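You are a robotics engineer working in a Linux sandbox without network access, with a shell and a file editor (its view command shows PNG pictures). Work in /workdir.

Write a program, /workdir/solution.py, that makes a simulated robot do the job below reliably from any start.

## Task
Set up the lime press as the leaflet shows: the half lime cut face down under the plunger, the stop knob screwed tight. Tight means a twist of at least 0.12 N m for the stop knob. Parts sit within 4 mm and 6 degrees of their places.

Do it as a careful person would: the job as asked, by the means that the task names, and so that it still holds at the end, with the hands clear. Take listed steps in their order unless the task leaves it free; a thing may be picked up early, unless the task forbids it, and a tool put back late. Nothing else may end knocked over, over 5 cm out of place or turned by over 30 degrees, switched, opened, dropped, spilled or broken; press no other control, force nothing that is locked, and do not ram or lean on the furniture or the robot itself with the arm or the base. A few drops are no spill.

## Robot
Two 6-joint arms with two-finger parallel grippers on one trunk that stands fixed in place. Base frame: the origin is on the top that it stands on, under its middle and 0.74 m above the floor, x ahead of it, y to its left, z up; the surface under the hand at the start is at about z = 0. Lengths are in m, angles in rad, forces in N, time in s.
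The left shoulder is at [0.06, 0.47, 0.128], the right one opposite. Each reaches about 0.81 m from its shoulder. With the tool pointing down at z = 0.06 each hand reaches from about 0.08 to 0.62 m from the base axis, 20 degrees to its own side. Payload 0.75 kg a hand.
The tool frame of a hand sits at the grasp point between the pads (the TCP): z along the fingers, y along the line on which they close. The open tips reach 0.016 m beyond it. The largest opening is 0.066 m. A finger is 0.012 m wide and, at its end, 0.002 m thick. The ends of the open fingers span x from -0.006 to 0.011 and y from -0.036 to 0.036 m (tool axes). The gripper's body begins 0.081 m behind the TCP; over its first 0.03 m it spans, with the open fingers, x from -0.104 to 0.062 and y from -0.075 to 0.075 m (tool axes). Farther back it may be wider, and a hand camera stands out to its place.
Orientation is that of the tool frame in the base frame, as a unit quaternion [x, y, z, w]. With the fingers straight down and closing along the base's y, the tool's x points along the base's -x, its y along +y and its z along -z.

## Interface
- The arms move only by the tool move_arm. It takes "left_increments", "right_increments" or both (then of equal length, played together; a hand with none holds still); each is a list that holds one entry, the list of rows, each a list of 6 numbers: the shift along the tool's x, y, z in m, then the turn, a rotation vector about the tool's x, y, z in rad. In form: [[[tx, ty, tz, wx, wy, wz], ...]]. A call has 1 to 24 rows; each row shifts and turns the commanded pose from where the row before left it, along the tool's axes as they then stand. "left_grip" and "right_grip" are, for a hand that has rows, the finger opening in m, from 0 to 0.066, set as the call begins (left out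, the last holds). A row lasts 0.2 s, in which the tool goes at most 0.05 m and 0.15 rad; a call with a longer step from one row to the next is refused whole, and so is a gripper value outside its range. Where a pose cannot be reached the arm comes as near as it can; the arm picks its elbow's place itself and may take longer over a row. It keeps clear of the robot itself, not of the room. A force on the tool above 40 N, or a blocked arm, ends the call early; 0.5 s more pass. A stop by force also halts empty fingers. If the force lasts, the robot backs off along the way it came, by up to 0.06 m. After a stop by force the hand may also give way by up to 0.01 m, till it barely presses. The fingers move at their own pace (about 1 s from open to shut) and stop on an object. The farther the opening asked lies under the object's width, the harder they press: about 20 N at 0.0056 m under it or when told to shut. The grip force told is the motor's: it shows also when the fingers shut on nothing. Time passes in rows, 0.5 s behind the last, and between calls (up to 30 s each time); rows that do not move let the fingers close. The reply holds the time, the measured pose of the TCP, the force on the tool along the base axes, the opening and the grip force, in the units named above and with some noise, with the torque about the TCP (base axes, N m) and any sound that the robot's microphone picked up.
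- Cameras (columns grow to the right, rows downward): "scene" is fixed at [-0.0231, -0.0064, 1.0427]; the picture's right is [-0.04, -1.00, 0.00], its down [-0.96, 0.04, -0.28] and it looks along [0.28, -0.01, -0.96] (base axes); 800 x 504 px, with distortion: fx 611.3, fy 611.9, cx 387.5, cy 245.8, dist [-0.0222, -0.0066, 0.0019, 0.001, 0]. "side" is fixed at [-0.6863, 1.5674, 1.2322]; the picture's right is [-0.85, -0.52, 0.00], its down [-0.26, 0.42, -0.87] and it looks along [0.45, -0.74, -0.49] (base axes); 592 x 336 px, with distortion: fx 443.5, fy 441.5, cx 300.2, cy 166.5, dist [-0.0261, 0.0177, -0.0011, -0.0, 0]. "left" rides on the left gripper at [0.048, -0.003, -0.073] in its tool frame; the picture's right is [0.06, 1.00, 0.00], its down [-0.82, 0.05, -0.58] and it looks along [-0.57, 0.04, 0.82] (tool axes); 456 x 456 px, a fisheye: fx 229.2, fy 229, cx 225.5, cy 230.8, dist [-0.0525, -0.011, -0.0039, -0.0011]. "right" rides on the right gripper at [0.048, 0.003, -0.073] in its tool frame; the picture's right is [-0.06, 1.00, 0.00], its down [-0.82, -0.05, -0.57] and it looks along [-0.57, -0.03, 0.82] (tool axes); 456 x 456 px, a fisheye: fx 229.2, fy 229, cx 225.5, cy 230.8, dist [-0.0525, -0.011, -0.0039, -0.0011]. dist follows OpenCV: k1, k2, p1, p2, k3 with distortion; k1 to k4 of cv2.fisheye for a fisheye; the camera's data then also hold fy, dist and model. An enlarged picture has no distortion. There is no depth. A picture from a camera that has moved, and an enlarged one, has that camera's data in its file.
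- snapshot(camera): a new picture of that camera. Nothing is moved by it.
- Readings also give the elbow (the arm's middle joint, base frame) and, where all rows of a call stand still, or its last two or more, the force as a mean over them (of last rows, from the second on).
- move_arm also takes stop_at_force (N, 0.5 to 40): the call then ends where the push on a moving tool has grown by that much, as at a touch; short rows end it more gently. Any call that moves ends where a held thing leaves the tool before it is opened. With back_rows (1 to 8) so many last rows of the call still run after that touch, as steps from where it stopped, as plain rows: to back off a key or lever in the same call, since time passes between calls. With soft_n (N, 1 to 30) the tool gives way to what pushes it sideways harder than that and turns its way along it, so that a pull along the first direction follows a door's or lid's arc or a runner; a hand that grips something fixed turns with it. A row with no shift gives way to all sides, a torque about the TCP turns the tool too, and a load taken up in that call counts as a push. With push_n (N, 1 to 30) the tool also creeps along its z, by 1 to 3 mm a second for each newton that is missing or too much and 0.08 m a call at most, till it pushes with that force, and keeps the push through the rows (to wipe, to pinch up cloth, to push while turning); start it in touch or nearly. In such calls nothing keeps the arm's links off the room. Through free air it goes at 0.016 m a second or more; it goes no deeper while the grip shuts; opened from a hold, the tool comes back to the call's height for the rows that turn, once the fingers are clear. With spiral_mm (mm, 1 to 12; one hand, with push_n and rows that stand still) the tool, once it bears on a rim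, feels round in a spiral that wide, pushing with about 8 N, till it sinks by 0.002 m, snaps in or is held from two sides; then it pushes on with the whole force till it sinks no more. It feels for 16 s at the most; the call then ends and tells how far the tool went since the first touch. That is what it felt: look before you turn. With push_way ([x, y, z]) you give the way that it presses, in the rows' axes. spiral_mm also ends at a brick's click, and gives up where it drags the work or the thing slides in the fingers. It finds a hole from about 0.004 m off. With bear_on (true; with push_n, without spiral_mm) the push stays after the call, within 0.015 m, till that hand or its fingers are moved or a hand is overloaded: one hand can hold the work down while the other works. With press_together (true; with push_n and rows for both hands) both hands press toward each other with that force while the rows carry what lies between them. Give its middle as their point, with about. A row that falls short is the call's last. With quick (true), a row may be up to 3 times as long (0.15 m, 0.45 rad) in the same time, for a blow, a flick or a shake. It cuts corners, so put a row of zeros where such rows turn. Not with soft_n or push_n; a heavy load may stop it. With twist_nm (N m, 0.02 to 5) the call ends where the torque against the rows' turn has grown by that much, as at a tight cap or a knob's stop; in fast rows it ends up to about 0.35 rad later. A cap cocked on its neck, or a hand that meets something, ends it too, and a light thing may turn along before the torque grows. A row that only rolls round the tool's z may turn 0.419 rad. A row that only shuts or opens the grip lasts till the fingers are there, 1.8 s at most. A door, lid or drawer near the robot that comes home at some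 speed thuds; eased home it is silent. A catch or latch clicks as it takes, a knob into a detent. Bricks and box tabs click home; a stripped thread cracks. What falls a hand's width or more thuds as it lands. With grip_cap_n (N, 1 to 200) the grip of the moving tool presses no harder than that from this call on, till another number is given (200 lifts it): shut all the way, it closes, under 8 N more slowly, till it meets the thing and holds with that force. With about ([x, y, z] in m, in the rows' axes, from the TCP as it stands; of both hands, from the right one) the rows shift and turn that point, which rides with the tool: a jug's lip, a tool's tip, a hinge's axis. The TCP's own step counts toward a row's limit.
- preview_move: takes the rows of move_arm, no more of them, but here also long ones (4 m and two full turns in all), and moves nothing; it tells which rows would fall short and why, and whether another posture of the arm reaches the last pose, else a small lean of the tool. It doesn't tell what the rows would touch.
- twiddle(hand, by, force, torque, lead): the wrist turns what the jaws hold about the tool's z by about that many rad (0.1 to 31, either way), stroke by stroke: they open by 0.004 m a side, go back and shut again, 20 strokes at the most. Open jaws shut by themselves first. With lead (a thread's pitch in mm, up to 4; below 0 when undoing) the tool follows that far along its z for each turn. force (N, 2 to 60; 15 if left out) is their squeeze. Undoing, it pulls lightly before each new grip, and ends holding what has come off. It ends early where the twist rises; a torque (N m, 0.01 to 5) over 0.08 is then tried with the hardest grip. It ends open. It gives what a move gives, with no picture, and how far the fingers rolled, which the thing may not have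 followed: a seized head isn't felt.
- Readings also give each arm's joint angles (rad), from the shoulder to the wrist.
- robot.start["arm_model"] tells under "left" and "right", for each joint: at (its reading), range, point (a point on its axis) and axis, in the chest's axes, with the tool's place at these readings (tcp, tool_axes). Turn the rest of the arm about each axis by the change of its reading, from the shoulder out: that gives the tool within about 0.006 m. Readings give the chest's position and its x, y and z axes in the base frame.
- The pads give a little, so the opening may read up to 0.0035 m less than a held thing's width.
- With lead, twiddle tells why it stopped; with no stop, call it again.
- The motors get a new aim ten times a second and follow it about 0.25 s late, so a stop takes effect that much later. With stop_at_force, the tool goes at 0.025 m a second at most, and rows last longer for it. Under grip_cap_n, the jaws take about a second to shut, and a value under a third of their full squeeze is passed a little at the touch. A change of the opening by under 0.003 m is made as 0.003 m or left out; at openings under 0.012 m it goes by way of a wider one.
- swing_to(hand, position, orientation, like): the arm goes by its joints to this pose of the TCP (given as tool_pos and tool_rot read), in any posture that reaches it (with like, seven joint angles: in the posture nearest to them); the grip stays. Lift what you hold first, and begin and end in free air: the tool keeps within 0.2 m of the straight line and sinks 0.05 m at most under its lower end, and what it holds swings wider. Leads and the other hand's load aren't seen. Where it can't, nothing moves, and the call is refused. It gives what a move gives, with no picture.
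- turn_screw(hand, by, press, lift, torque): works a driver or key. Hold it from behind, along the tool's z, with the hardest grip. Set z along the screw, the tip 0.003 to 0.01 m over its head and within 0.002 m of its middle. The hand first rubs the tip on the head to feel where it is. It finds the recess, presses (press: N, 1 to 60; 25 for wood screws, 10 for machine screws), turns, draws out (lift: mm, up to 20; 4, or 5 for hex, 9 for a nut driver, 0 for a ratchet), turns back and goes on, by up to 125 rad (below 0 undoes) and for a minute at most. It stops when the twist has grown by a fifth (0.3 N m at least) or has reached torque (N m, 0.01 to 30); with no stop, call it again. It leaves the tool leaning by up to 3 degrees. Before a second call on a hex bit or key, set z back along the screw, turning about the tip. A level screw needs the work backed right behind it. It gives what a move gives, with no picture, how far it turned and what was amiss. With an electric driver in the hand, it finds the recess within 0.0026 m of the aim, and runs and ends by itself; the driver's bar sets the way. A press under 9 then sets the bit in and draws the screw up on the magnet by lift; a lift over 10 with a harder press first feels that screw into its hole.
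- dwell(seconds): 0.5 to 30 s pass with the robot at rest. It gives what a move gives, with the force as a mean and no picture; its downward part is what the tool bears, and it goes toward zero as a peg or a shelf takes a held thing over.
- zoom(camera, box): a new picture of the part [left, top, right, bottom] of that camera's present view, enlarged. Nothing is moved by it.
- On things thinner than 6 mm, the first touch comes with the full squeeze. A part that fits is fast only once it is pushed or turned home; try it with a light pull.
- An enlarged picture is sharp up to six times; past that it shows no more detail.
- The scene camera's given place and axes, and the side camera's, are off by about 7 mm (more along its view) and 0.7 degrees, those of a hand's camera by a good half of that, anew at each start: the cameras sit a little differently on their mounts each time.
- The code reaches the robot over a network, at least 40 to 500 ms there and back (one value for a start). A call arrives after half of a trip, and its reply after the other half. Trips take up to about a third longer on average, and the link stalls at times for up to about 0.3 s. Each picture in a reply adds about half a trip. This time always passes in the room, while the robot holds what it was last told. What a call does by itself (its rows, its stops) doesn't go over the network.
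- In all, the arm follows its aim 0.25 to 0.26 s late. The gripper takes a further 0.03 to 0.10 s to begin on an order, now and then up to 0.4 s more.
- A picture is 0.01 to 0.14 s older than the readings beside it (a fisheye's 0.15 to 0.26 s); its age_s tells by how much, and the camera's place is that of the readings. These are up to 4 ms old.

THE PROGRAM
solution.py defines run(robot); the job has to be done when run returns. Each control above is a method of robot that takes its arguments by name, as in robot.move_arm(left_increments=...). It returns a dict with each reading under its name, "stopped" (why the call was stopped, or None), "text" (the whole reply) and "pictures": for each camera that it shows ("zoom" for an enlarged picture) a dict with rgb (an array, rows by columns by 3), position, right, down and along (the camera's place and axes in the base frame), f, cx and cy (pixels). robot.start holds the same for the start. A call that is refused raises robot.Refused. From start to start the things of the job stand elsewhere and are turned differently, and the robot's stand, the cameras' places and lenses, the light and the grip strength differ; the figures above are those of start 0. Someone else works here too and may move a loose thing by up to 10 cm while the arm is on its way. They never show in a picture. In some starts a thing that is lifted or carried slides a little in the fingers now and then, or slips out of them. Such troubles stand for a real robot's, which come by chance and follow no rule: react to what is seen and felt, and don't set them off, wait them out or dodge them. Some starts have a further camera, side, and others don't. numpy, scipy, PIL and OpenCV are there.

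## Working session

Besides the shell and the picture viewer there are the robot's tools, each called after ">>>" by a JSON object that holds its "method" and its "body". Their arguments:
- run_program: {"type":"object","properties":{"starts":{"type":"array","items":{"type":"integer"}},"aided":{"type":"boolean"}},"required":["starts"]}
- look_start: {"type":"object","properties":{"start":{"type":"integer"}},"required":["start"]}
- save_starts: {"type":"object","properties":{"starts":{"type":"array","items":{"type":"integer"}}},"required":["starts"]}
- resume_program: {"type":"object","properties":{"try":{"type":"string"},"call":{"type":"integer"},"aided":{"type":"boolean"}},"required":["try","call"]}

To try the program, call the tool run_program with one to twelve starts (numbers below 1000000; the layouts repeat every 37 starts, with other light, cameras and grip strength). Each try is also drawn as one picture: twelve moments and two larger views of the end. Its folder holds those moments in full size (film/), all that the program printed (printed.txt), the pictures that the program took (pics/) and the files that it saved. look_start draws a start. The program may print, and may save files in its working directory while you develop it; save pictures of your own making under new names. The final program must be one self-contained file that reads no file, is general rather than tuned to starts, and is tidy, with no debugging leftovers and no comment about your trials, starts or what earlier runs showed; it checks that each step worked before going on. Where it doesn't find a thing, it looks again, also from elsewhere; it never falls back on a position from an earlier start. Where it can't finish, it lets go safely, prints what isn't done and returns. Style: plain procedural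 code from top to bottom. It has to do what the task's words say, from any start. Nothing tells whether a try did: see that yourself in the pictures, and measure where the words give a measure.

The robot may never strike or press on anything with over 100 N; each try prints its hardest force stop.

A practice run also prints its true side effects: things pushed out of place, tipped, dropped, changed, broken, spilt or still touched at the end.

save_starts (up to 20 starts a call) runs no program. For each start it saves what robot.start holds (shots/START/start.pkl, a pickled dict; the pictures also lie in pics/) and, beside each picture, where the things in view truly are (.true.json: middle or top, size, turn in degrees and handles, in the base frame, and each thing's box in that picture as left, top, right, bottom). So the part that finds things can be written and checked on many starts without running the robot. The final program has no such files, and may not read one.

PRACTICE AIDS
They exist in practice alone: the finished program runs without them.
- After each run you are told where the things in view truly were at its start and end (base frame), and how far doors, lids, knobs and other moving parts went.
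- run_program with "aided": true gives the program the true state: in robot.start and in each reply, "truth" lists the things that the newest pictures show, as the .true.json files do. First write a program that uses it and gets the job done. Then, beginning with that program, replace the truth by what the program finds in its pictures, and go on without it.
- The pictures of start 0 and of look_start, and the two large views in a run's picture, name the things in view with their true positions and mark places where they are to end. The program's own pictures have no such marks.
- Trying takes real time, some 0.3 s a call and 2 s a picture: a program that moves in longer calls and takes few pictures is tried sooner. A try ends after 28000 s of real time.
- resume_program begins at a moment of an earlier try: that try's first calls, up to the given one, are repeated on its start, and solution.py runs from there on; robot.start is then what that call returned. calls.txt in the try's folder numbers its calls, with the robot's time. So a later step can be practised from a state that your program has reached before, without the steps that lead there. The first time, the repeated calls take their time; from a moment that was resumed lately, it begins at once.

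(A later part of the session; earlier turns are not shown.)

```bash
cd /workdir/dev; cat p04_shapes.py p05_belief.py p06_move.py
```

```text
# ---------------------------------------------------------------- the parts (mm, from the middle of the underside)

POST = [(0, 16.5), (8.8, 16.5), (8.8, 22.6), (5, 22.6)]
SLEEVE = [(5.9, 0), (12, 0), (12, 29.4), (5.9, 29.4), (5.9, 0)]
DOME = [(22.3 * np.cos(a), 2.5 + 22.8 * np.sin(a)) for a in np.arange(0, 90, 10) * DEG]
SHAPES = {
    "base": {"pieces": [
        slab(87.5, 57.5, 0.4, 16.5, 3.2),
        turned([(0, 15.5), (32.2, 15.5), (32.2, 16.5), (32.2, 23.7), (28.2, 23.7), (26.2, 21.6), (26.2, 16.5),
                (0, 16.5)], soft=(1,)),
        turned(POST + [(5, 176), (2.5, 180), (0, 180)], soft=(3, 4), x=-65.2),
        turned(POST + [(5, 170), (3.8, 172), (2.95, 172), (2.95, 181.4), (2, 183), (0, 183)], soft=(3, 4, 6, 7),
               x=65.2)]},
    "glass": {"clear": True, "faint": 0.006,
              "pieces": [turned([(0, 0), (25.3, 0), (26, 60), (23, 60), (22.1, 6.3), (0, 6.3)])]},
    "collar": {"pieces": [turned([(12, 0), (19.6, 0), (22.7, 3.8), (22.7, 7), (29, 7), (29, 22), (25.4, 22),
                                  (24.5, 21), (24.5, 12), (12, 3), (12, 0)], soft=(2, 3))]},
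    "strainer": {"pieces": [turned([(0, 0), (20.5, 0), (24.3, 3.8), (24.3, 7.2), (29, 7.2), (29, 18), (25.9, 18),
                                    (25.9, 13.2), (0, 13.2)], soft=(2, 3))]},
    "lime": {"pieces": [turned([(0, 0), (22.3, 0)] + DOME + [(0, 25.3)], soft=range(2, 13))]},
    "bar": {"pieces": [
        slab(56.7, 10.7, 16.2, 29.3, 2), turned(SLEEVE, x=65), turned(SLEEVE, x=-65),
        turned([(0, 0), (22, 0), (22, 8.1), (19.1, 12.2), (10, 18), (10, 41), (19.8, 46), (19.8, 57), (17.5, 60),
                (0, 64)], soft=range(2, 10))]},
    "knob": {"pieces": [turned([(0, 0), (9, 0), (9, 14), (12.9, 14), (13.87, 15), (13.87, 25), (11.2, 27.5), (0, 27.9)],
                               soft=range(3, 8))]},
    "board": {"pieces": [slab(130, 110, 0, 10, 1)]},
}
POST_TIPS = [{"pieces": [turned([(5, 10)] + top, soft=range(7))], "faint": 0.01} for top in (
    [(5, 20), (3.8, 22), (2.95, 22), (2.95, 31.4), (2, 33), (0, 33)], [(5, 26), (2.5, 30), (0, 30)])]

FINGER_EDGES = np.array([[(4.5, -0.6, 16), (-4.6, 0.5, 16)], [(-2.5, 0.1, 14.2), (-23.9, 6, -45)],
                         [(8.5, 2.5, 14.8), (14.6, 14.9, -15)]]) * MM
FINGER_HULL = np.array([(7, -0.8, 16.5), (-6, 0.5, 16.5), (-2, 0, 16), (8.5, 2, 16.5), (-28, 7, -56), (30, 5, -56),
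                        (22, 27, -44), (38, 10, -55), (38, 60, -55), (-28, 45, -70)]) * MM


def at_fingers(points, width):
    """Points of one finger, given from its pad, for both fingers at this opening (tool frame)."""
    return [(points + [0, width / 2, 0]) * [1, side, 1] for side in (1, -1)]


# ---------------------------------------------------------------- what is known: one Kalman filter
# It holds each arm's joint offsets, the slack that these leave at the hand, the scene camera and the things.

BLOCKS = ["left", "left slack", "right", "right slack", "scene"] + list(SHAPES)
SLACK = doubt_of(1.2 * MM, 0.3 * DEG)
ON_TABLE = doubt_of((8 * MM, 8 * MM, 0.1 * MM), (0.03 * DEG, 0.03 * DEG, 4 * DEG))
belief = {}
spread = np.zeros((6 * len(BLOCKS), 6 * len(BLOCKS)))
arms = {}
now = {}


def block(name):
    return slice(6 * BLOCKS.index(name), 6 * BLOCKS.index(name) + 6)


def believe(name, value, doubt):
    """Starts anew with one block."""
    belief[name] = value
    spread[block(name), :] = spread[:, block(name)] = 0
    spread[block(name), block(name)] = doubt


def loosen(name, doubt):
    spread[block(name), block(name)] += doubt


def tie(name, links):
    """Lets a block share the doubt of links @ state."""
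    mix = np.eye(len(spread))
    mix[block(name)] += links
    spread[:] = mix @ spread @ mix.T


def forget_slack(hand, distance):
    """The slack changes as the arm moves on."""
    kept, name = np.exp(-distance / 0.25), hand + " slack"
    belief[name] *= kept
    spread[block(name), :] *= kept
    spread[:, block(name)] *= kept
    loosen(name, (1 - kept**2) * SLACK)


def learn(links, step, before, after):
    """Takes in that links @ state is off by step, and is now known with the doubt after instead of before."""
    gain = spread @ links.T @ np.linalg.inv(before)
    spread[:] += gain @ (after - before) @ gain.T
    for name, value in belief.items():
        change = gain[block(name)] @ step
        belief[name] = nudged(value, change) if value.ndim == 2 else value + change


def joints(hand):
    """The joint readings, made finer with the reading of the tool's place."""
    q = np.array(now["reading"][hand + "_joint angles"])[[0, 1, 3, 4, 5, 6]] * READ_SIGNS[hand]
    miss = now["reading"][hand + "_tool_pos"] - tool_at(hand, q)[:3, 3]
    return q + np.linalg.pinv(jacobian(hand, q)[:3]) @ miss


def true_tool(hand, q=None):
    return nudged(tool_at(hand, (joints(hand) if q is None else q) + belief[hand]), belief[hand + " slack"])


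def joints_for(hand, tool):
    """The joint readings at which the tool truly has this pose."""
    return joints_at(hand, nudged(tool, -belief[hand + " slack"])) - belief[hand]


def opening(hand):
    return now["reading"][hand + "_gripper_width"]


def true_camera(camera):
    return belief["scene"] if camera == "scene" else true_tool(camera) @ arms[camera]["mount"]


def links_of(camera, name):
    """How the state moves a thing as this camera sees it."""
    pivot = belief["scene"] if camera == "scene" else true_tool(camera)
    lever = -np.eye(6)
    lever[:3, 3:] = np.cross(pivot[:3, 3] - belief[name][:3, 3], np.eye(3))
    links = np.zeros((6, len(spread)))
    links[:, block(name)] = np.eye(6)
    if camera == "scene":
        links[:, block("scene")] = lever
    else:
        links[:, block(camera)] = lever @ jacobian(camera, joints(camera) + belief[camera])
        links[:, block(camera + " slack")] = lever
    return links


def begin(robot):
    """Sets up the filter, and finds where each hand's camera sits from the fingers in its first picture."""
    now.clear()
    belief.clear()
    now.update(robot=robot, reading=robot.start, room=[], placed=[])
    believe("scene", camera_pose(robot.start["pictures"]["scene"]), doubt_of((5 * MM, 5 * MM, 9 * MM), 0.6 * DEG))
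    offsets = np.diag([0.8, 1.2, 1.8, 4.5, 1.8, 4.0]) * DEG
    offsets[0, 3] = -0.39 * offsets[3, 3]
    for hand in SHOULDER:
        believe(hand, np.zeros(6), offsets @ offsets.T)
        believe(hand + " slack", np.zeros(6), SLACK)
        picture = robot.start["pictures"].get(hand) or robot.snapshot(camera=hand)["pictures"][hand]
        mount = inverse(true_tool(hand)) @ camera_pose(picture)
        fingers = {"lines": np.concatenate(at_fingers(FINGER_EDGES, opening(hand))), "faint": 0.05}
        seen = fit([view_of(picture, mount)], fingers, np.eye(4), doubt_of(5 * MM, 0.3 * DEG), 30)[0]
        arms[hand] = {"mount": inverse(seen) @ mount, "command": joints(hand), "trim": np.zeros(6), "held": None}


# ---------------------------------------------------------------- moving

def friction_band(hand, q):
    """How far each joint's command has to lead before it turns backward, and forward."""
    reach = np.linalg.norm((links_at(hand, q)[1] - SHOULDER[hand])[:2])
    return -np.array([3.5, 2 + 52 * reach, 14, 2, 4, 2.5]) / 1000, np.array([3.5, 0, 0, 2, 4, 2.5]) / 1000


def steps_between(hand, a, b, pace):
    """Joint angles from a (left out) to b, at most pace apart at the tool."""
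    way = gap(tool_at(hand, b), tool_at(hand, a))
    count = int(max(np.linalg.norm(way[:3]), 0.3 * np.linalg.norm(b - a), 0.3 * np.linalg.norm(way[3:])) / pace) + 1
    return list(np.linspace(a, b, count + 1)[1:])


def send(hand, commands, **options):
    """Plays joint commands as rows. Gives whether they ran to the end."""
    arm = arms[hand]
    poses = [tool_at(hand, q) for q in [arm["command"]] + commands]
    steps = [inverse(a) @ b for a, b in zip(poses, poses[1:])]
    rows = [np.r_[step[:3, 3], vector_of(step[:3, :3])].tolist() for step in steps] + [[0.0] * 6]
    arm["command"] = (commands or [arm["command"]])[-1]
    for first in range(0, len(rows), 24):
        now["reading"] = now["robot"].move_arm(**{hand + "_increments": [rows[first:first + 24]]}, **options)
        if now["reading"]["stopped"]:
            break
    astray = gap(tool_at(hand, arm["command"]), tool_at(hand, joints(hand)))
    if now["reading"]["stopped"] or np.linalg.norm(astray[:3]) > 0.045 or np.linalg.norm(astray[3:]) > 0.12:
        arm.update(command=joints(hand), trim=np.zeros(6))
        return False
    return True


def follow(hand, path, touching=False, **options):
    """Moves through joint readings, leading each joint by its friction, and learns from where it comes to rest."""
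    arm, start = arms[hand], joints(hand)
    lead, commands = arm["command"] - start, []
    for before, q in zip([start] + path, path):
        back, forth = friction_band(hand, q) + arm["trim"]
        lead = np.clip(lead + 12 * (q - before), back, forth)
        commands.append(q + lead)
    through = send(hand, commands, **options)
    end = joints(hand)
    forget_slack(hand, 0.3 * np.linalg.norm(end - start))
    if through and not touching:
        lag, last_way = arm["command"] - end, path[-1] - ([start] + path)[-2]
        sliding = (np.abs(end - start) > 0.004) & (np.abs(last_way) > 0.002) & ((end - start) * last_way > 0)
        arm["trim"] += np.where(sliding, 0.7 * (lag - np.where(last_way > 0, forth, back)),
                                lag - np.clip(lag, back, forth))
    return through


def straight(hand, start, goal, pace):
    """Joint readings along the straight way between two tool poses."""
    way = gap(goal, start)
    count = int(max(np.linalg.norm(way[:3]), 0.3 * np.linalg.norm(way[3:])) / pace) + 1
    return [joints_for(hand, nudged(start, way * (i + 1) / count)) for i in range(count)]


def glide(hand, goal, pace=8 * MM, **options):
    return follow(hand, straight(hand, true_tool(hand), goal, pace), **options)


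def settle(hand, goal, within, tries=6):
    """Glides to a pose and corrects until the tool rests there."""
    for _ in range(tries):
        miss = gap(goal, true_tool(hand))
        if np.linalg.norm(miss[:3]) < within and np.linalg.norm(miss[3:]) < 14 * within:
            return True
        if not glide(hand, goal, 5 * MM):
            break
    return False


def set_fingers(hand, width, force=200):
    """Opens or shuts the fingers, and waits till they rest."""
    for _ in range(4):
        before = opening(hand)
        send(hand, [arms[hand]["command"]] * 3, grip_cap_n=force, **{hand + "_grip": float(np.clip(width, 0, 0.066))})
        if abs(opening(hand) - before) < 0.4 * MM or abs(opening(hand) - width) < 1 * MM:
            break
```

```bash
cd /workdir/dev; cat p07_room.py p08_see.py
```

```text
# ---------------------------------------------------------------- keeping clear

# Upright solids in mm: x of the middle, half lengths in x and y, a radius round these, and the height.
BODIES = {
    "base": [(0, 87.5, 57.5, 0, 16.5), (0, 0, 0, 32.2, 23.7), (-65.2, 0, 0, 5, 180), (65.2, 0, 0, 5, 183)],
    "board": [(0, 130, 110, 0, 10)],
    "glass": [(0, 0, 0, 26, 60)],
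    "collar": [(0, 0, 0, 29, 22)],
    "strainer": [(0, 0, 0, 29, 18)],
    "lime": [(0, 0, 0, 22.5, 25.5)],
    "bar": [(0, 65, 0, 12, 29.4), (0, 0, 0, 20, 64)],
    "knob": [(0, 0, 0, 14, 28)],
}
TABLE_AND_ROBOT = [(pose_of((0, 0, -0.1)), (0, 2000, 2000, 0, 100)), (np.eye(4), (0, 0, 0, 70, 1200))] + [
    (pose_of(at * [1, 1, 0]), body) for at in SHOULDER.values() for body in ((0, 0, 0, 112, 25), (0, 0, 0, 75, 180))]


def tapered(near, far, spacing=9):
    """Points on the faces of a box between two rectangles, each given as z, x from, x to, y from, y to in mm."""
    ends = np.array([near, far], float)
    sizes = np.abs([ends[:, 2] - ends[:, 1], ends[:, 4] - ends[:, 3], ends[::-1, 0] - ends[:, 0]]).max(axis=1)
    grid = np.stack(np.meshgrid(*[np.linspace(0, 1, int(size / spacing) + 2) for size in sizes]), -1).reshape(-1, 3)
    u, v, w = grid[((grid == 0) | (grid == 1)).any(axis=1)].T
    z, x0, x1, y0, y1 = (ends[0] + w[:, None] * (ends[1] - ends[0])).T
    return np.c_[x0 + u * (x1 - x0), y0 + v * (y1 - y0), z] * MM


FINGER_SKIN = np.concatenate([tapered((16, -6, 6, 0, 2.5), (-4, -13, 13, 1, 9), 5),
                              tapered((-4, -13, 13, 1, 9), (-45, -27, 28, 4, 23)),
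                              tapered((-45, -28, 29, 0, 23), (-81, -21, 21, 0, 23), 12)])
HAND_SKIN = np.concatenate([tapered((-79, -21, 21, -75, 75), (-106, -34, 34, -75, 75)),
                            tapered((-68, 42, 62, -10, 10), (-93, 20, 64, -10, 10)),
                            tapered((-92, -108, -30, -23, 23), (-147, -108, -30, -23, 23), 12),
                            tapered((-100, -35, 35, -35, 35), (-135, -35, 35, -35, 35), 12),
                            tapered((-135, -45, 45, -45, 45), (-235, -45, 45, -45, 45), 14)])


def solids(leaving_out=(), also=()):
    """The known things and the room, as rows for distances()."""
    held = [arm["held"][0] for arm in arms.values() if arm["held"]]
    things = [(belief[name], body) for name in BODIES for body in BODIES[name]
              if name in belief and name not in leaving_out and name not in held]
    things += TABLE_AND_ROBOT + now["room"] + list(also)
    frames = [inverse(pose @ pose_of(np.array([body[0], 0, body[4] / 2]) * MM))[:3] for pose, body in things]
    return np.array(frames, np.float32), (np.array([body[1:] for _, body in things]) * MM).astype(np.float32)


def distances(things, points):
    """From each solid to each point."""
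    frames, sizes = things
    x, y, z = np.abs(frames[:, :, :3] @ points.T.astype(np.float32) + frames[:, :, 3:]).transpose(1, 0, 2)
    x, y, z = x - sizes[:, :1], y - sizes[:, 1:2], z - sizes[:, 3:] / 2
    out = np.sqrt(np.maximum(x, 0)**2 + np.maximum(y, 0)**2) + np.minimum(np.maximum(x, y), 0) - sizes[:, 2:3]
    return np.sqrt(np.maximum(out, 0)**2 + np.maximum(z, 0)**2) + np.minimum(np.maximum(out, z), 0)


def skin_of(name):
    """Points round the solids of a thing, in its own frame."""
    ways = np.array([(np.cos(a), np.sin(a)) for a in np.arange(0.5, 16) * np.pi / 8])
    return np.array([(x + half_x * reach * np.sign(u) + radius * u, half_y * np.sign(v) + radius * v, z)
                     for x, half_x, half_y, radius, top in BODIES[name] for u, v in ways
                     for z in np.linspace(0, top, 3) for reach in ((0.4, 0.7, 1) if half_x else (1,))]) * MM


def hand_skin(width, held=None):
    return np.concatenate([HAND_SKIN] + at_fingers(FINGER_SKIN, width)
                          + ([carry(held[1], skin_of(held[0]))] if held else []))


def clearances(hand, q, skin, things):
    """The room between the arm and each solid, beyond an allowance that grows away from the fingertips."""
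    elbow, wrist, _, _ = links_at(hand, q + belief[hand])
    points = np.concatenate([carry(true_tool(hand, q), skin), np.linspace(wrist, elbow, 10)])
    allowance = np.r_[0.04 * np.linalg.norm(skin - 15 * MM * UP, axis=1), np.full(10, 50 * MM)]
    return (distances(things, points) - allowance).min(axis=1)


def joint_room(q):
    return np.minimum(q - JOINT_LOW, JOINT_HIGH - q)


def awkwardness(hand, tools, skin, things):
    """About 1 for each solid or joint limit that leaves no room at one of these poses; far more for a collision."""
    postures = [joints_for(hand, tool) for tool in tools]
    limits = np.min([joint_room(q) for q in postures], axis=0)
    if limits.min() < 0:
        return 1e6
    room = np.min([clearances(hand, q, skin, things) for q in postures], axis=0)
    return np.exp(-limits / 0.08).sum() + np.exp(-room / (4 * MM)).sum() + 0.3 * np.exp(-room / (15 * MM)).sum()


# ---------------------------------------------------------------- looking

LEAST_SHARE = {"base": 0.6, "board": 0.7, "glass": 0.45, "collar": 0.5, "strainer": 0.5, "lime": 0.5, "bar": 0.5,
               "knob": 0.5}


def take(camera, box=None):
    """A new picture, or an enlarged part of one, as a view."""
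    if box is None:
        picture = now["robot"].snapshot(camera=camera)["pictures"][camera]
    else:
        picture = now["robot"].zoom(camera=camera, box=box)["pictures"]["zoom"]
    view = dict(view_of(picture, true_camera(camera)), camera=camera)
    for finger in at_fingers(FINGER_HULL, opening(camera)) if camera in arms else ():
        cover(view, carry(true_tool(camera), finger))
    return view


def close_up(view, point, radius):
    """An enlarged picture of so much round a point of this view."""
    rows, cols = view["open"].shape
    half = np.clip(radius * view["f"] / np.linalg.norm(point - view["pose"][:3, 3]), rows / 12, rows / 4.6)
    half = np.array([half * cols / rows, half])
    middle = np.clip(project(view, point), half + 1, [cols, rows] - half - 2)
    return take(view["camera"], [int(v) for v in np.r_[middle - half, middle + half]])


def aim(view, name):
    """Brings a view up to what is now believed, ready for fitting this thing."""
    for hand, arm in arms.items():
        if arm["held"]:
            belief[arm["held"][0]] = true_tool(hand) @ arm["held"][1]
    view["pose"] = true_camera(view["camera"])
    view["blockers"] = [({"pieces": SHAPES["base"]["pieces"][1:]} if other == "base" else SHAPES[other], belief[other])
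                        for other in SHAPES if other in belief and other not in (name, "board")
                        and np.linalg.norm(gap(belief[other], belief[name])[:3]) < 0.22]


def look(view, name, tries=0):
    """Fits a thing where it should be in the view and, if it is there, learns from it."""
    aim(view, name)
    links = links_of(view["camera"], name)
    before = links @ spread @ links.T
    trust = np.linalg.inv(before)
    pose, share, information = fit([view], SHAPES[name], belief[name], before, tries)
    if share < LEAST_SHARE[name]:
        return False
    sight = np.r_[pose[:3, 3] - view["pose"][:3, 3], 0, 0, 0] * (0.003 if name in ("base", "board") else 0.012)
    error = doubt_of(0.3 * MM, 0.25 * DEG) + np.outer(sight, sight)
    damping = np.linalg.inv(np.eye(6) + (information - trust) @ error)
    after = np.linalg.inv(trust + damping @ (information - trust))
    learn(links, after @ damping @ information @ gap(pose, belief[name]), before, (after + after.T) / 2)
    return True


def look_at_held(view, hand):
    """Measures how the held thing sits in the fingers."""
    name = arms[hand]["held"][0]
    aim(view, name)
    axes = np.kron(np.eye(2), true_tool(hand)[:3, :3])
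    for slip, tries in ((1, 0), (3, 30)):
        doubt = doubt_of(np.array([2 * slip, 1, 2 * slip]) * MM, np.array([2, 4 * slip, 2]) * DEG)
        pose, share, _ = fit([view], SHAPES[name], belief[name], axes @ doubt @ axes.T, tries)
        if share > LEAST_SHARE[name] + 0.15 * (not tries):
            arms[hand]["held"] = name, inverse(true_tool(hand)) @ pose
            return True
    return False


def rest_on_top(name):
    """Takes in that a loose part rests on the board or the table, and flat unless it is at the board's edge."""
    pose = belief[name]
    downhill = -unit(UP - pose[:3, 2] * pose[2, 2])
    lowest = min((carry(pose, piece["at"] + z * UP) + r * downhill
                  for piece in SHAPES[name]["pieces"] for r, z in piece.get("corners", ())), key=lambda point: point[2])
    edge = footprint(belief["board"], BODIES["board"][0], pose[:2, 3])
    level = 10 * MM * (edge < -5 * MM or edge < 5 * MM < lowest[2])
    links = np.zeros((3, len(spread)))
    if level or footprint(belief["board"], BODIES["board"][0], carry(pose, skin_of(name))[:, :2]).min() > 3 * MM:
        links[:, block(name)] = np.eye(6)[2:5]
        miss, error = np.r_[level - pose[2, 3], np.cross(pose[:3, 2], UP)[:2]], np.array([0.2 * MM, 0.2 * DEG, 0.2 * DEG])
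    else:
        links[0, block(name)] = np.r_[UP, np.cross(lowest - pose[:3, 3], UP)]
        links, miss, error = links[:1], np.array([-lowest[2]]), np.array([0.5 * MM])
    if abs(miss[0]) < 12 * MM and pose[2, 2] > (0.95 if len(miss) > 1 else 0.8):
        before = links @ spread @ links.T
        after = np.linalg.inv(np.linalg.inv(before) + np.diag(error**-2))
        learn(links, after @ (miss / error**2), before, after)


def suppose(camera, name, pose, doubt):
    """Starts anew with a thing whose place on the table is known only as this camera sees it."""
    believe(name, pose, doubt)
    links = links_of(camera, name)
    links[:, block(name)] = 0
    tie(name, -np.diag([1, 1, 0, 0, 0, 1]) @ links)


# ---------------------------------------------------------------- finding things by colour

CELL = 2 * MM
GRID = np.stack(np.meshgrid(np.arange(-0.04, 0.8, CELL), np.arange(-0.76, 0.44, CELL), indexing="ij"), axis=-1)
LYING = doubt_of((6 * MM, 6 * MM, 5 * MM), (12 * DEG, 12 * DEG, 6 * DEG))


def from_above(view, height):
    """The view laid on the level at this height: green over red, green over blue and brightness, as logarithms
    from those of the wooden top, and where it shows anything."""
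    pixels = project(view, np.dstack([GRID, np.full(GRID.shape[:2], height)]))
    shown = in_sight(view, pixels)
    flat = cv2.GaussianBlur(sampled(view["rgb"], pixels).astype(np.float32), (0, 0), 1)
    red, green, blue = np.log(flat + 8).transpose(2, 0, 1)
    tones = np.array([green - red, green - blue, green])
    wood = shown & (tones[0] < np.percentile(tones[0][shown], 20) + 0.05)
    return *(tones - np.median(tones[:, wood], axis=1)[:, None, None]), shown


def footprint(pose, body, points):
    """How far points on the table lie outside an upright solid."""
    x, half_x, half_y, radius, _ = np.array(body) * MM
    offset = np.abs((points - pose[:2, 3]) @ rot_z(heading(pose[:3, 0]))[:2, :2] - [x, 0]) - [half_x, half_y]
    return np.linalg.norm(np.maximum(offset, 0), axis=-1) + np.minimum(offset.max(axis=-1), 0) - radius


def colour_match(view, name):
    """Where the view, seen from above, has the colour of this thing and shows no other known one."""
    level = {"board": 10, "base": 16, "glass": 35, "bar": 32}.get(name, 20) * MM
    green, yellow, bright, free = from_above(view, level)
    grey = (green > 0.08) & (green < 0.27) & (yellow < -0.1)
    board, tint = np.zeros_like(free), (0.19, -0.26)
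    if "board" in belief and name != "board":
        board = footprint(belief["board"], BODIES["board"][0], GRID) < 0
        if (board & free & grey).any():
            tint = [np.median(tone[board & free & grey]) for tone in (green, yellow)]
    glassy = cv2.GaussianBlur(np.clip(green - yellow * tint[0] / tint[1], -0.03, 0.08), (0, 0), 1.5)
    glassy -= np.clip(cv2.blur(np.minimum(glassy, 0.03), (61, 61)), 0, None)
    _, labels, stats, _ = cv2.connectedComponentsWithStats((bright < -0.45).astype(np.uint8))
    match = {
        "board": grey & (np.abs(bright) < 0.27),
        "base": (green > 0.25) & (yellow < 0.2),
        "lime": (green > 0.2) & (yellow > 0.25),
        "collar": (green < 0.15) & (yellow > 0.25),
        "bar": (green > 0.3) & (yellow < 0.2) | (green < -0.13),
        "knob": (labels > 0) & (stats[labels, cv2.CC_STAT_AREA] * CELL**2 < 0.002),
        "strainer": (bright > -0.55) & (yellow < -0.1) & (green < np.where(board, tint[0] - 0.03, 0.2)),
        "glass": (bright > -0.4) & (glassy > 0.022) & (green < 0.36) & (yellow < 0.1),
    }[name] & free
    eye = view["pose"][:3, 3]
    others = [(belief[other], body) for other in BODIES if other in belief and other not in (name, "board")
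              for body in BODIES[other]]
    for pose, body in others + now["room"] + TABLE_AND_ROBOT[1:]:
        for height in (pose[2, 3], pose[2, 3] + min(body[4] * MM, 0.2)):
            match &= footprint(pose, body, eye[:2] + (GRID - eye[:2]) * (eye[2] - height) / (eye[2] - level)) > 3 * MM
    return match.astype(np.float32)


def spots(match, body):
    """The few poses on the table at which the match best fills a solid's footprint but not its surroundings."""
    reach = int((np.hypot(body[1], body[2]) + body[3] + 25) * MM / CELL)
    near = np.stack(np.indices((2 * reach + 1,) * 2), axis=-1) * CELL - reach * CELL
    turns = np.arange(0, 180, 4) * DEG if body[1] else [0]
    scores = []
    for turn in turns:
        outside = footprint(pose_of(rot=rot_z(turn)), body, near)
        core, ring = outside < 0, (outside > 10 * MM) & (outside < 24 * MM)
        scores.append(cv2.filter2D(match, -1, (core / core.sum() - 0.7 * ring / ring.sum()).astype(np.float32)))
    best, found = cv2.GaussianBlur(np.max(scores, axis=0), (0, 0), 2), []
    while len(found) < 3 and best.max() > 0.25:
        cell = np.unravel_index(np.argmax(best), best.shape)
        found.append(pose_of([*GRID[cell], 0], rot_z(turns[np.argmax([score[cell] for score in scores])])))
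        best[np.linalg.norm(GRID - GRID[cell], axis=-1) < max(reach * CELL, 35 * MM)] = 0
    return found


def pick_out(view, name):
    """Looks for a thing all over a view, by its colour and then by its edges."""
    belief.pop(name, None)
    view["pose"] = true_camera(view["camera"])
    for pose in spots(colour_match(view, name), BODIES[name][0]):
        if name in ("board", "base"):
            suppose(view["camera"], name, pose, ON_TABLE)
        else:
            edge = footprint(belief["board"], BODIES["board"][0], pose[:2, 3]) if "board" in belief else 1
            suppose(view["camera"], name, shifted(pose, np.interp(edge, (-0.01, 0.03), (0.01, 0)) * UP), LYING)
        size = np.abs(skin_of(name)).max()
        near = view if name == "board" else close_up(view, pose[:3, 3] + 0.02 * UP, 0.8 * size + 0.03)
        if look(near, name, 30):
            if name in GRIPS and "board" in belief:
                rest_on_top(name)
            return True
    belief.pop(name, None)
    return False


def map_room(view):
    """Takes the wall where the wooden top ends on the right, and the leaflet, as solids to keep clear of."""
    green, yellow, bright, shown = from_above(view, 0)
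    wood = (np.abs(green) < 0.035) & (np.abs(yellow) < 0.08) & (np.abs(bright) < 0.35) & shown
    wall = GRID[0, np.argmax(wood.sum(axis=0) > 60), 1]
    now["room"] = [(pose_of((0, wall - 0.5, 0)), (0, 2000, 500, 0, 1000))]
    paper = (bright > 0.2) & (yellow < -0.1) & shown & (GRID[..., 0] > 0.3) & (GRID[..., 1] > wall + 0.05)
    paper = cv2.morphologyEx(paper.astype(np.uint8), cv2.MORPH_CLOSE, np.ones((5, 5)))
    count, labels, stats, _ = cv2.connectedComponentsWithStats(cv2.morphologyEx(paper, cv2.MORPH_OPEN, np.ones((7, 7))))
    if count > 1 and stats[1:, cv2.CC_STAT_AREA].max() * CELL**2 > 0.01:
        sheet = GRID[labels == 1 + np.argmax(stats[1:, cv2.CC_STAT_AREA])]
        front = sheet[:, 0].min()
        right = sheet[sheet[:, 0] < front + 0.05, 1].min()
        now["room"].append((pose_of((front + 0.2, right + 0.21, 0)), (0, 200, 215, 0, 270)))
```

```bash
cd /workdir/dev; cat p09_travel.py p10_survey.py p11_handle.py p12_knob.py x_run.py
```

```text
# ---------------------------------------------------------------- getting about

def anchor(hand):
    """Gives the arm its command outright, so that later rows start from a known pose."""
    q = arms[hand]["command"]
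    tool = tool_at(hand, q)
    try:
        now["reading"] = now["robot"].swing_to(
            hand=hand, position=tool[:3, 3].tolist(), orientation=Rotation.from_matrix(tool[:3, :3]).as_quat().tolist(),
            like=np.insert(q * READ_SIGNS[hand], 2, 0).tolist())
    except now["robot"].Refused:
        pass


def ways_out(hand, tool, skin, things):
    """Short straight ways up and back from a pose, as joint readings, each with the room it lacks."""
    first = joints_for(hand, tool)
    least = np.minimum(clearances(hand, first, skin, things) - 1.5 * MM, 2 * MM)
    back, found = -unit(tool[:3, 2] * [1, 1, 0] - 0.1 * tool[:3, 0] * [1, 1, 0]), [([first], 0.0)]
    for rise, retreat in [(r, b) for r in (0.02, 0.06, 0.11, 0.17) for b in (0, 0.05, 0.11)]:
        path = [first] + straight(hand, tool, shifted(tool, rise * UP + retreat * back), 12 * MM)
        if joint_room(np.array(path[1:])).min() > min(0, joint_room(first).min() - 0.02):
            found.append((path, max(np.max(least - clearances(hand, q, skin, things)) for q in path)))
    return found


def route(hand, goal):
    """Joint readings that lead to the goal: out of the present place, well above the things, and in again."""
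    skin, things = hand_skin(opening(hand), arms[hand]["held"]), solids()
    raised = solids(also=[(np.eye(4), (0, 2000, 2000, 0, 62))])
    choices = []
    for out, out_lack in ways_out(hand, true_tool(hand), skin, things):
        for back, back_lack in ways_out(hand, goal, skin, things):
            across = steps_between(hand, out[-1], back[-1], 18 * MM)
            length = 12 * MM * (len(out) + len(back)) + 18 * MM * len(across)
            choices.append((length + 100 * max(out_lack, back_lack, 0), out, across, back))
    best = None
    for cost, out, across, back in sorted(choices, key=lambda choice: choice[0]):
        if best and cost >= best[0]:
            break
        near = len(across) < 5
        room = min(clearances(hand, q, skin, things if near else raised).min() for q in [out[-1]] + across)
        cost += 100 * max((4 if near else 14) * MM - room, 0)
        if not best or cost < best[0]:
            best = cost, out[1:] + across + back[::-1][1:]
    return best[1]


def travel(hand, goal):
    return follow(hand, route(hand, goal))


def park(hand):
    """Takes the hand to its own side, where it hides nothing."""
    side = np.sign(SHOULDER[hand][1])
    goal = pose_of((0.3, 0.43 * side, 0.38), pointing(-15 * DEG * side, 12 * DEG))
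    if "base" in belief:
        travel(hand, goal)
    else:
        tool = true_tool(hand)
        glide(hand, shifted(tool, max(0.29 - tool[2, 3], 0.01) * UP), 20 * MM)
        glide(hand, goal, 25 * MM)
    anchor(hand)


def lookout(hand, point, distance, side):
    """A comfortable pose from which the hand's camera sees a point from this far, and from so far to one side."""
    skin, things = hand_skin(opening(hand), arms[hand]["held"]), solids()
    choices = []
    for turn in np.arange(-120, 121, 15) * DEG:
        for tilt in np.array([-15, 0, 15, 30]) * DEG:
            rot = pointing(heading(point - SHOULDER[hand]) + turn, tilt)
            sight = rot @ unit(np.array([-0.3, 0, 0.95]))
            tool = pose_of(point - distance * sight - rot @ arms[hand]["mount"][:3, 3], rot)
            cost = awkwardness(hand, [tool, shifted(tool, -0.02 * UP)], skin, things)
            choices.append((cost + 0.6 * abs(turn - side) + abs(tilt - 30 * DEG * abs(side)), tool))
    return min(choices, key=lambda choice: choice[0])[1]


# ---------------------------------------------------------------- the survey

def find(names):
    """Finds things anew: with the scene camera, then with the right hand's from several sides."""
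    missing = list(names)
    for attempt in range(5):
        if attempt == 0:
            view = take("scene")
        elif "board" in belief:
            middle = belief["board"][:3, 3] + [0, (0, 0.12, -0.12, 0)[attempt - 1], 0]
            travel("right", lookout("right", middle, 0.36, (0, 0.5, -0.5, 1)[attempt - 1]))
            view = take("right")
        else:
            view = take("right")
        if not now["room"]:
            map_room(view)
        for name in missing:
            belief.pop(name, None)
        missing = [name for name in missing if not pick_out(view, name)]
        if not missing:
            return True
    print("Not found:", ", ".join(missing))
    return False


def calibrate(hand):
    """Learns the arm's joint offsets from the base and the board, seen from three sides."""
    sure = 0
    for side in (0, 1, -1, 0.4, -0.4):
        travel(hand, lookout(hand, belief["base"][:3, 3] + 0.06 * UP, 0.26 if sure else 0.34, side))
        view = take(hand)
        for name in ("board", "base"):
            doubt = spread.copy()
            if look(view, name, 20 if sure else 60):
                if not sure:
                    spread[:] = doubt
                    look(view, name)
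                sure += name == "base"
        if sure == 3:
            break
    return sure > 1


def face_threaded_post(hand):
    """Turns the base's frame so that its x points at the post with the thread."""
    view, votes = take(hand), []
    for x in (65.2 * MM, -65.2 * MM):
        top = belief["base"] @ pose_of((x, 0, 0.15))
        near = close_up(view, carry(top, 0.02 * UP), 0.04)
        votes.append([fit([near], tip, top, doubt_of(1.2 * MM, 0.5 * DEG), 12)[1] for tip in POST_TIPS])
    lead = votes[0][0] - votes[0][1] - votes[1][0] + votes[1][1]
    if lead < 0:
        belief["base"] = belief["base"] @ pose_of(rot=rot_z(np.pi))
    return abs(lead) > 0.2


# ---------------------------------------------------------------- taking and setting down

STACK = ["base", "glass", "collar", "strainer", "lime", "bar"]
# The height of the fingertips on each part and its width there in mm, and the squeeze in N.
GRIPS = {"glass": (44, 51.6, 10), "collar": (9.5, 58, 10), "strainer": (10, 58, 10), "lime": (4.5, 45, 4.5),
         "bar": (45, 39.6, 18), "knob": (11, 28, 12)}
# How high each part sits over the underside of the one below, and how deep it goes into or over it, in mm.
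SEATS = {"glass": (17.5, 8), "collar": (53, 7), "strainer": (14.8, 7), "lime": (13.2, 5), "bar": (25.5, 60)}
AZIMUTHS = np.arange(0, 360, 6) * DEG
HOVER = 35 * MM


def grip_on(name, azimuth, tilt):
    """The tool's pose in a part's frame, with the part's axis through the ends of the pads."""
    rot = pointing(azimuth, tilt)
    return pose_of(GRIPS[name][0] * MM * UP - rot @ np.array([7 * np.sin(tilt), 0, 15]) * MM, rot)


def seat_of(name):
    """Where a part of the stack belongs, going by the one below it."""
    below = belief[STACK[STACK.index(name) - 1]]
    point = carry(below, SEATS[name][0] * MM * UP)
    if name == "bar":
        point[:2] = belief["base"][:2, 3]
    return pose_of(point, belief["base"][:3, :3])


def costs_round(hand, pose, grip, rise, skin, things, step=1):
    """The awkwardness of a grip on a part at this pose, and above it, for each turn about the part's axis."""
    here, costs = joints(hand), []
    for turn in AZIMUTHS[::step]:
        tool = pose @ pose_of(rot=rot_z(turn)) @ grip
        costs.append(awkwardness(hand, [tool, shifted(tool, rise * pose[:3, 2])], skin, things)
                     + 0.05 * np.linalg.norm(joints_for(hand, tool) - here))
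    return np.array(costs)


def best_grip(hand, name, seat, tilts):
    """The cost and the grip that suit best both where the part lies and where it is to go."""
    skin, choices = hand_skin(min(GRIPS[name][1] + 20, 66) * MM), []
    for tilt in tilts:
        grip = grip_on(name, 0, tilt)
        take_up = costs_round(hand, belief[name], grip, HOVER, skin, solids())
        set_down = costs_round(hand, seat, grip, (SEATS.get(name, (0, 10))[1] + 15) * MM, skin, solids([name]))
        costs = take_up + (np.minimum(set_down, np.roll(set_down, len(AZIMUTHS) // 2)) if name == "bar" else set_down.min())
        choices.append((costs.min() + 0.6 * (tilt - 28 * DEG)**2, grip_on(name, AZIMUTHS[np.argmin(costs)], tilt)))
    return min(choices, key=lambda choice: choice[0])


def holding(hand):
    return abs(opening(hand) / MM - GRIPS[arms[hand]["held"][0]][1] + 1.5) < 4.5


def let_go(hand):
    """Opens the fingers and draws the hand up."""
    name, held = arms[hand]["held"]
    believe(name, true_tool(hand) @ held, doubt_of(2.5 * MM, 4 * DEG))
    arms[hand]["held"] = None
    set_fingers(hand, (GRIPS[name][1] + 9) * MM)
    glide(hand, shifted(true_tool(hand), HOVER * UP), 5 * MM)


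def pick(hand, name, seat, tilts):
    """Takes up a part in a way that lets it be set down at the seat."""
    _, width, force = GRIPS[name]
    set_fingers(hand, (width + 20) * MM)
    for rise, play in ((0.09, 5 * MM), (HOVER, 2 * MM)):
        cost, grip = best_grip(hand, name, seat, tilts)
        if cost > (60 if rise == HOVER else 1e5):
            print("No room to take the", name)
            return False
        above = [belief[name] @ shifted(grip, r * UP) for r in np.linspace(rise, HOVER, 4)]
        travel(hand, next(tool for tool in above if joint_room(joints_for(hand, tool)).min() >= 0))
        loosen("board", doubt_of((1 * MM, 1 * MM, 0), (0, 0, 0.3 * DEG)))
        loosen(name, doubt_of((play, play, 0.1 * play), 3 * play))
        view = take(hand)
        look(view, "board")
        if not look(view, name, 20):
            return False
        if width < 50:
            look(close_up(view, carry(belief[name], 15 * MM * UP), 0.04), name)
        rest_on_top(name)
    settle(hand, belief[name] @ shifted(grip, HOVER * UP), 1.5 * MM)
    glide(hand, belief[name] @ shifted(grip, 6 * MM * UP), 5 * MM)
    settle(hand, belief[name] @ grip, 1 * MM, 3)
    above = shifted(true_tool(hand), HOVER * belief[name][:3, 2])
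    held = inverse(true_tool(hand)) @ belief[name]
    set_fingers(hand, 0, force)
    held[1, 3] -= carry(held, GRIPS[name][0] * MM * UP)[1]
    arms[hand]["held"] = name, held
    if holding(hand) and glide(hand, above, 5 * MM) and check_hold(hand, take(hand)):
        return True
    let_go(hand)
    return False


def check_hold(hand, view, guides=()):
    """Measures the held part, and with it the things it is to be set on."""
    name = arms[hand]["held"][0]
    if not (holding(hand) and look_at_held(view, hand)):
        return False
    seen = [guide for guide in guides if look(view, guide, 12)]
    if name in ("lime", "knob"):
        near = close_up(view, carry(belief[name], 5 * MM * UP), 0.033)
        look_at_held(near, hand)
        if seen:
            look(near, seen[-1])
    return holding(hand)


def bring(hand, seat_at, depth, guides):
    """Brings the held part over its seat, checking both by eye. Gives the tool's pose for the part in its seat."""
    name = arms[hand]["held"][0]
    skin, grip = hand_skin(min(GRIPS[name][1] + 9, 66) * MM), inverse(arms[hand]["held"][1])
    step = len(AZIMUTHS) // 2 if name == "bar" else 1
    costs = costs_round(hand, seat_at(), grip, depth + 15 * MM, skin, solids(), step)
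    turn = AZIMUTHS[::step][np.argmin(costs)]
    facing = heading((seat_at() @ pose_of(rot=rot_z(turn)) @ grip)[:3, 1])
    for attempt in range(5):
        grip = inverse(arms[hand]["held"][1])
        if name != "bar":
            turn = facing - heading((seat_at() @ grip)[:3, 1])
        goal = seat_at() @ pose_of(rot=rot_z(turn)) @ grip
        above = shifted(goal, (depth + (6 if attempt else 16) * MM) * UP)
        miss = gap(above, true_tool(hand))
        if attempt > 1 and np.linalg.norm(miss[:3]) < 1.5 * MM and np.linalg.norm(miss[3:]) < 1.5 * DEG:
            break
        if costs.min() > 1e5 or attempt == 0 and not travel(hand, above):
            return None
        settle(hand, above, (1 if attempt else 3) * MM)
        if not check_hold(hand, take(hand), guides):
            return None
    return goal


def lower(hand, goal, gap_left):
    """Lowers the held part till it hangs just over its seat, and no farther than lets the fingers open."""
    skin, things = hand_skin(opening(hand) + 6 * MM), solids()
    while gap_left < 7 * MM and clearances(hand, joints_for(hand, shifted(goal, gap_left * UP)), skin, things).min() < 0:
        gap_left += 0.5 * MM
    for height in (gap_left + 8 * MM, gap_left + 2 * MM, gap_left):
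        glide(hand, shifted(goal, height * UP), 3 * MM, touching=height < 8 * MM)


def is_seated(hand, name):
    """Looks at a part that was set down, and tells whether it sits in its place."""
    seat = seat_of(name)
    believe(name, pose_of(seat[:3, 3], rot_z(heading(belief[name][:3, 0]))), doubt_of(3 * MM, 4 * DEG))
    tie(name, np.diag([1, 1, 1, 0, 0, 0]) @ np.eye(len(spread))[block("base")])
    view = take(hand)
    look(view, "base")
    if not look(view, name, 20):
        return False
    miss = belief[name][:3, 3] - seat_of(name)[:3, 3]
    return np.linalg.norm(miss[:2]) < 3.6 * MM and abs(miss[2]) < 2.5 * MM and angle_between(belief[name][:3, 2], UP) < 5 * DEG


def stack(name):
    """Puts one part of the stack in its place."""
    guides = STACK[:1] + STACK[1:STACK.index(name)][-2:]
    for _ in range(4):
        if pick("right", name, seat_of(name), np.arange(0, 46, 5) * DEG):
            goal = bring("right", lambda: seat_of(name), SEATS[name][1] * MM, guides)
            if goal is not None:
                lower("right", goal, 1.2 * MM)
            let_go("right")
            if goal is not None and is_seated("right", name):
                return True
        park("right")
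        if not find([name]):
            break
    return False


# ---------------------------------------------------------------- the stop knob

def knob_seat():
    return belief["base"] @ pose_of((65.2 * MM, 0, 172 * MM))


def screwing_plan():
    """The hand that can best turn the knob on its post, and the least lean with which it reaches there."""
    skin, things, choices = hand_skin(40 * MM), solids(["knob"]), []
    for hand in SHOULDER:
        for tilt in np.arange(0, 25, 3) * DEG:
            cost = costs_round(hand, knob_seat(), grip_on("knob", 0, tilt), 18 * MM, skin, things).min()
            choices.append((cost + 25 * tilt + 0.7 * (hand == "left"), hand, tilt))
    return min(choices)[1:]


def hand_over(tilt):
    """The right hand sets the knob down on a free spot that the left hand reaches."""
    skin, things, choices = hand_skin(48 * MM), solids(["knob"]), []
    for x in np.arange(0.1, 0.45, 0.025):
        for y in np.arange(-0.15, 0.15, 0.025):
            edge = footprint(belief["board"], BODIES["board"][0], np.array([x, y]))
            spot = pose_of((x, y, 10 * MM * (edge < 0)))
            if abs(edge) > 25 * MM and distances(things, spot[None, :3, 3] + 0.04 * UP).min() > 0.02:
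                choices.append((sum(costs_round(hand, spot, grip_on("knob", 0, lean), 0.05, skin, things, 5).min()
                                    for hand, lean in (("left", tilt), ("right", 15 * DEG))), spot))
    spot = min(choices, key=lambda choice: choice[0])[1]
    if not pick("right", "knob", spot, np.arange(0, 31, 5) * DEG):
        return False
    goal = bring("right", lambda: spot, 5 * MM, ["base", "board"])
    if goal is not None:
        lower("right", goal, 0)
    let_go("right")
    return goal is not None and look(take("right"), "knob", 20)
def job(robot):
    begin(robot)
    for hand in SHOULDER:
        park(hand)
    if not find(["board", "base", "lime", "collar", "bar", "knob", "strainer", "glass"]):
        return
    calibrate("right"), face_threaded_post("right")
    for name in STACK[1:]:
        checkpoint(name)
        if not stack(name): print("FAILED", name); return
    checkpoint("knob")
    hand, tilt = screwing_plan()
    print(hand, tilt / DEG)
    if hand == "left":
        if not hand_over(tilt): print("FAILED over"); return
        park("right")
        calibrate("left")
    checkpoint("knob2")
    if not pick(hand, "knob", knob_seat(), [tilt]): print("FAILED pick"); return
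    checkpoint("held")
```

```bash
cd /workdir/dev; cat x_debug.py show.py resume.py build.py; ls ../runs/020_start1; wc ../runs/020_start*/debug.txt
```

```text
import pickle, time as _time, traceback
np.set_printoptions(precision=1, suppress=True, linewidth=200)
DBG = {"n": 0, "truth": {}, "log": [], "views": [], "depth": 0}
def say(*a):
    DBG["log"].append("%6.1f " % now["reading"]["time"] + " ".join(str(x) for x in a))
def _truth(name):
    t = DBG["truth"].get(name)
    return None if t is None else np.array(t["centre"])
class Spy:
    def __init__(self, robot):
        self.robot, self.start, self.Refused = robot, robot.start, robot.Refused
    def __getattr__(self, call):
        def go(**kw):
            DBG["n"] += 1
            try:
                r = getattr(self.robot, call)(**kw)
            except self.Refused as e:
                say("REFUSED", call, e); raise
            for t in r.get("truth") or []: DBG["truth"][t["name"].split()[-1]] = t
            if r.get("stopped"): say("STOPPED", call, r["stopped"])
            if call in ("twiddle",) or "sound" in r: say("TEXT", call, {k: v for k, v in r.items() if k not in now["reading"] or k == "sound"}, r["text"][:300])
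            return r
        return go
_fit = fit
def fit(views, shape, expected, doubt, tries=0):
    pose, share, info = _fit(views, shape, expected, doubt, tries)
    name = next((n for n, s in SHAPES.items() if s is shape), "other")
    v = views[0]
    if "camera" in v:
        g = gap(pose, expected); k = len(DBG["views"])
        tr = _truth(name); extra = ""
        if tr is not None:
            t = DBG["truth"][name]
            extra = "| vs truth %s tilt %.1f/%.1f" % ((carry(pose, [0, 0, t["size"][2] / 2]) - tr) / MM, angle_between(pose[:3, 2], UP) / DEG, t["tilt"])
        px = trace(v, shape, pose)[0]
        say("#%d c%d fit %s %s share %.2f n %d step %s %s" % (k, DBG["n"], v["camera"], name, share, len(px), g[:3] / MM, g[3:] / DEG), extra)
        if "png" not in v: v["png"] = cv2.imencode(".png", v["rgb"])[1]; v["mask"] = cv2.imencode(".png", v["open"])[1]
        DBG["views"].append(dict({a: b for a, b in v.items() if a not in ("tones", "open", "rgb", "blockers")}, name=name, expected=expected, doubt=doubt,
            found=pose, share=share, px=px, tries=tries, belief={n: b.copy() for n, b in belief.items()}, truth=dict(DBG["truth"]),
            held={h: a.get("held") for h, a in arms.items()}, tool={h: true_tool(h) for h in arms}, reading={a: b for a, b in now["reading"].items() if a not in ("pictures", "truth")}))
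    return pose, share, info
_send = send
def send(hand, commands, **options):
    rec = dict(hand=hand, c0=arms[hand]["command"].copy(), q0=joints(hand), commands=np.array(commands), trim=arms[hand]["trim"].copy(), options=options, held=arms[hand]["held"] and arms[hand]["held"][0], n=DBG["n"])
    r = _send(hand, commands, **options)
    rec.update(q1=joints(hand), raw=now["reading"][hand + "_joint angles"], rot=now["reading"][hand + "_tool_rot"], pos=now["reading"][hand + "_tool_pos"], W=np.r_[now["reading"][hand + "_force"], now["reading"][hand + "_ft_torque"]], ok=r, aim=DBG.pop("aim", None))
    DBG.setdefault("moves", []).append(rec)
    return r
_follow = follow
def follow(hand, path, touching=False, **options):
    DBG["aim"] = (np.array(path), touching)
    return _follow(hand, path, touching, **options)
def _wrap(fname):
    f = globals()[fname]
    def g(*a, **k):
        t0 = _time.process_time(); r = f(*a, **k)
        words = [x for x in a if isinstance(x, str)]
        extra = ""
        if fname in ("settle", "glide", "travel"):
            m = gap(a[1], true_tool(a[0])); extra = "miss %s %s at %s F %s" % (m[:3] / MM, m[3:] / DEG, true_tool(a[0])[:3, 3] / MM, now["reading"][a[0] + "_force"])
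        if fname == "set_fingers": extra = "%.1f -> %.1f F %.1f" % (a[1] / MM, opening(a[0]) / MM, now["reading"][a[0] + "_gripper_force"])
        if fname == "best_grip": extra = "cost %.2f tilt %.0f az %.0f" % (r[0], angle_between(r[1][:3, 2], -UP) / DEG, heading((belief[a[1]] @ r[1])[:3, 1]) / DEG - 90)
        if fname == "look_at_held" and r:
            G = inverse(arms[a[1]]["held"][1]); extra = "tip in part %s tilt %.1f roll %.1f" % (carry(G, [0, 0, 0.015]) / MM, angle_between(G[:3, 2], -UP) / DEG, np.arcsin(G[2, 1]) / DEG)
        if fname == "calibrate": extra = "offsets %s" % (belief[a[0]] / DEG)
        if fname == "is_seated": extra = "miss %s tilt %.1f" % ((belief[a[1]][:3, 3] - seat_of(a[1])[:3, 3]) / MM, angle_between(belief[a[1]][:3, 2], UP) / DEG)
        say("c%d" % DBG["n"], fname, *words, r if isinstance(r, (bool, np.bool_)) else "", extra, "(%.0fs)" % (_time.process_time() - t0) if _time.process_time() - t0 > 3 else "")
        return r
    globals()[fname] = g
for _f in "settle glide travel set_fingers best_grip look_at_held calibrate is_seated pick bring find face_threaded_post stack screw_on hand_over".split():
    if _f in globals(): _wrap(_f)
_job = globals().get("job") or run
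def run(robot):
    try:
        _job(Spy(robot))
    except Exception:
        print(traceback.format_exc()[-400:]); say(traceback.format_exc())
    open("debug.txt", "w").write("\n".join(DBG["log"]) + "\n")
    pickle.dump(DBG["views"], open("views.pkl", "wb")); pickle.dump(DBG.get("moves"), open("moves.pkl", "wb"))
def checkpoint(tag):
    pickle.dump((DBG["n"] + DBG.get("base", 0), belief, spread, arms, now["room"]), open("cp_%s.pkl" % tag, "wb"))
    say("CHECKPOINT", tag, DBG["n"] + DBG.get("base", 0))
def restore(robot, blob):
    import base64
    n, b, s, a, room = pickle.loads(base64.b64decode(blob))
    belief.update(b); spread[:] = s; arms.update(a); DBG["base"] = n
    now.update(robot=robot, reading=robot.start if "time" in robot.start else robot.dwell(seconds=0.5), room=room)
import sys
from ut import *
def views(run): return pickle.load(open((glob.glob(f'/workdir/runs/{run}/views.pkl')+glob.glob(f'/workdir/runs/{run}*/views.pkl'))[0],'rb'))
def tile(v,size=380,crop=True):
    im=cv2.imdecode(v['png'],1); px=v['px']
    if crop and len(px):
        c=(px.min(0)+px.max(0))/2; h=max(np.ptp(px,axis=0).max()*0.7,40)
    else: c=np.array(im.shape[1::-1])/2; h=max(im.shape)/2
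    s=size/(2*h); M=np.array([[s,0,size/2-s*c[0]],[0,s,size/2-s*c[1]]])
    out=cv2.warpAffine(im,M,(size,size),flags=cv2.INTER_CUBIC)
    for p in px: cv2.circle(out,tuple(np.round((M@[*p,1])*8).astype(int)),6,(255,0,0),-1,cv2.LINE_AA,3)
    return out
if __name__=='__main__':
    ims=[];lab=[]; crop='-f' not in sys.argv
    for a in sys.argv[1:]:
        if a=='-f': continue
        if '_' in a: V=views(a); continue
        v=V[int(a)]; ims.append(tile(v,crop=crop)); lab.append('#%s %s %.2f'%(a,v['name'],v['share']))
    sheet(ims,4,'a',lab)
"""resume.py RUN TAG BODY.py : builds a solution that restores a checkpoint and runs BODY's later(robot)"""
import sys,glob,base64,pickle,os
f=(glob.glob(f'/workdir/runs/{sys.argv[1]}/cp_{sys.argv[2]}.pkl')+glob.glob(f'/workdir/runs/{sys.argv[1]}*/cp_{sys.argv[2]}.pkl'))[0]
raw=open(f,'rb').read()
open('/tmp/r.py','w').write(open(sys.argv[3]).read()+'\ndef job(robot):\n    restore(robot, %r)\n    later(robot)\n'%base64.b64encode(raw))
os.system('python3 /workdir/dev/build.py /tmp/r.py /workdir/dev/x_debug.py'); print('try',f.split('/')[-2],'call',pickle.loads(raw)[0])
import sys,glob
parts=sorted(glob.glob('/workdir/dev/p[0-9]*_*.py'))
src=''.join(open(p).read() for p in parts)
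for extra in sys.argv[1:]: src+='\n\n'+open(extra).read()
open('/workdir/solution.py','w').write(src)
print(len(src.split('\n')),'lines')
calls.txt
cp_collar.pkl
cp_glass.pkl
cp_lime.pkl
cp_strainer.pkl
debug.txt
film
film.png
moves.pkl
pics
printed.txt
solution.py
views.pkl
  337  6987 35248 ../runs/020_start1/debug.txt
   49   592  3634 ../runs/020_start2/debug.txt
   49   603  3635 ../runs/020_start22/debug.txt
  135  2620 13129 ../runs/020_start3/debug.txt
  570 10802 55646 total
```

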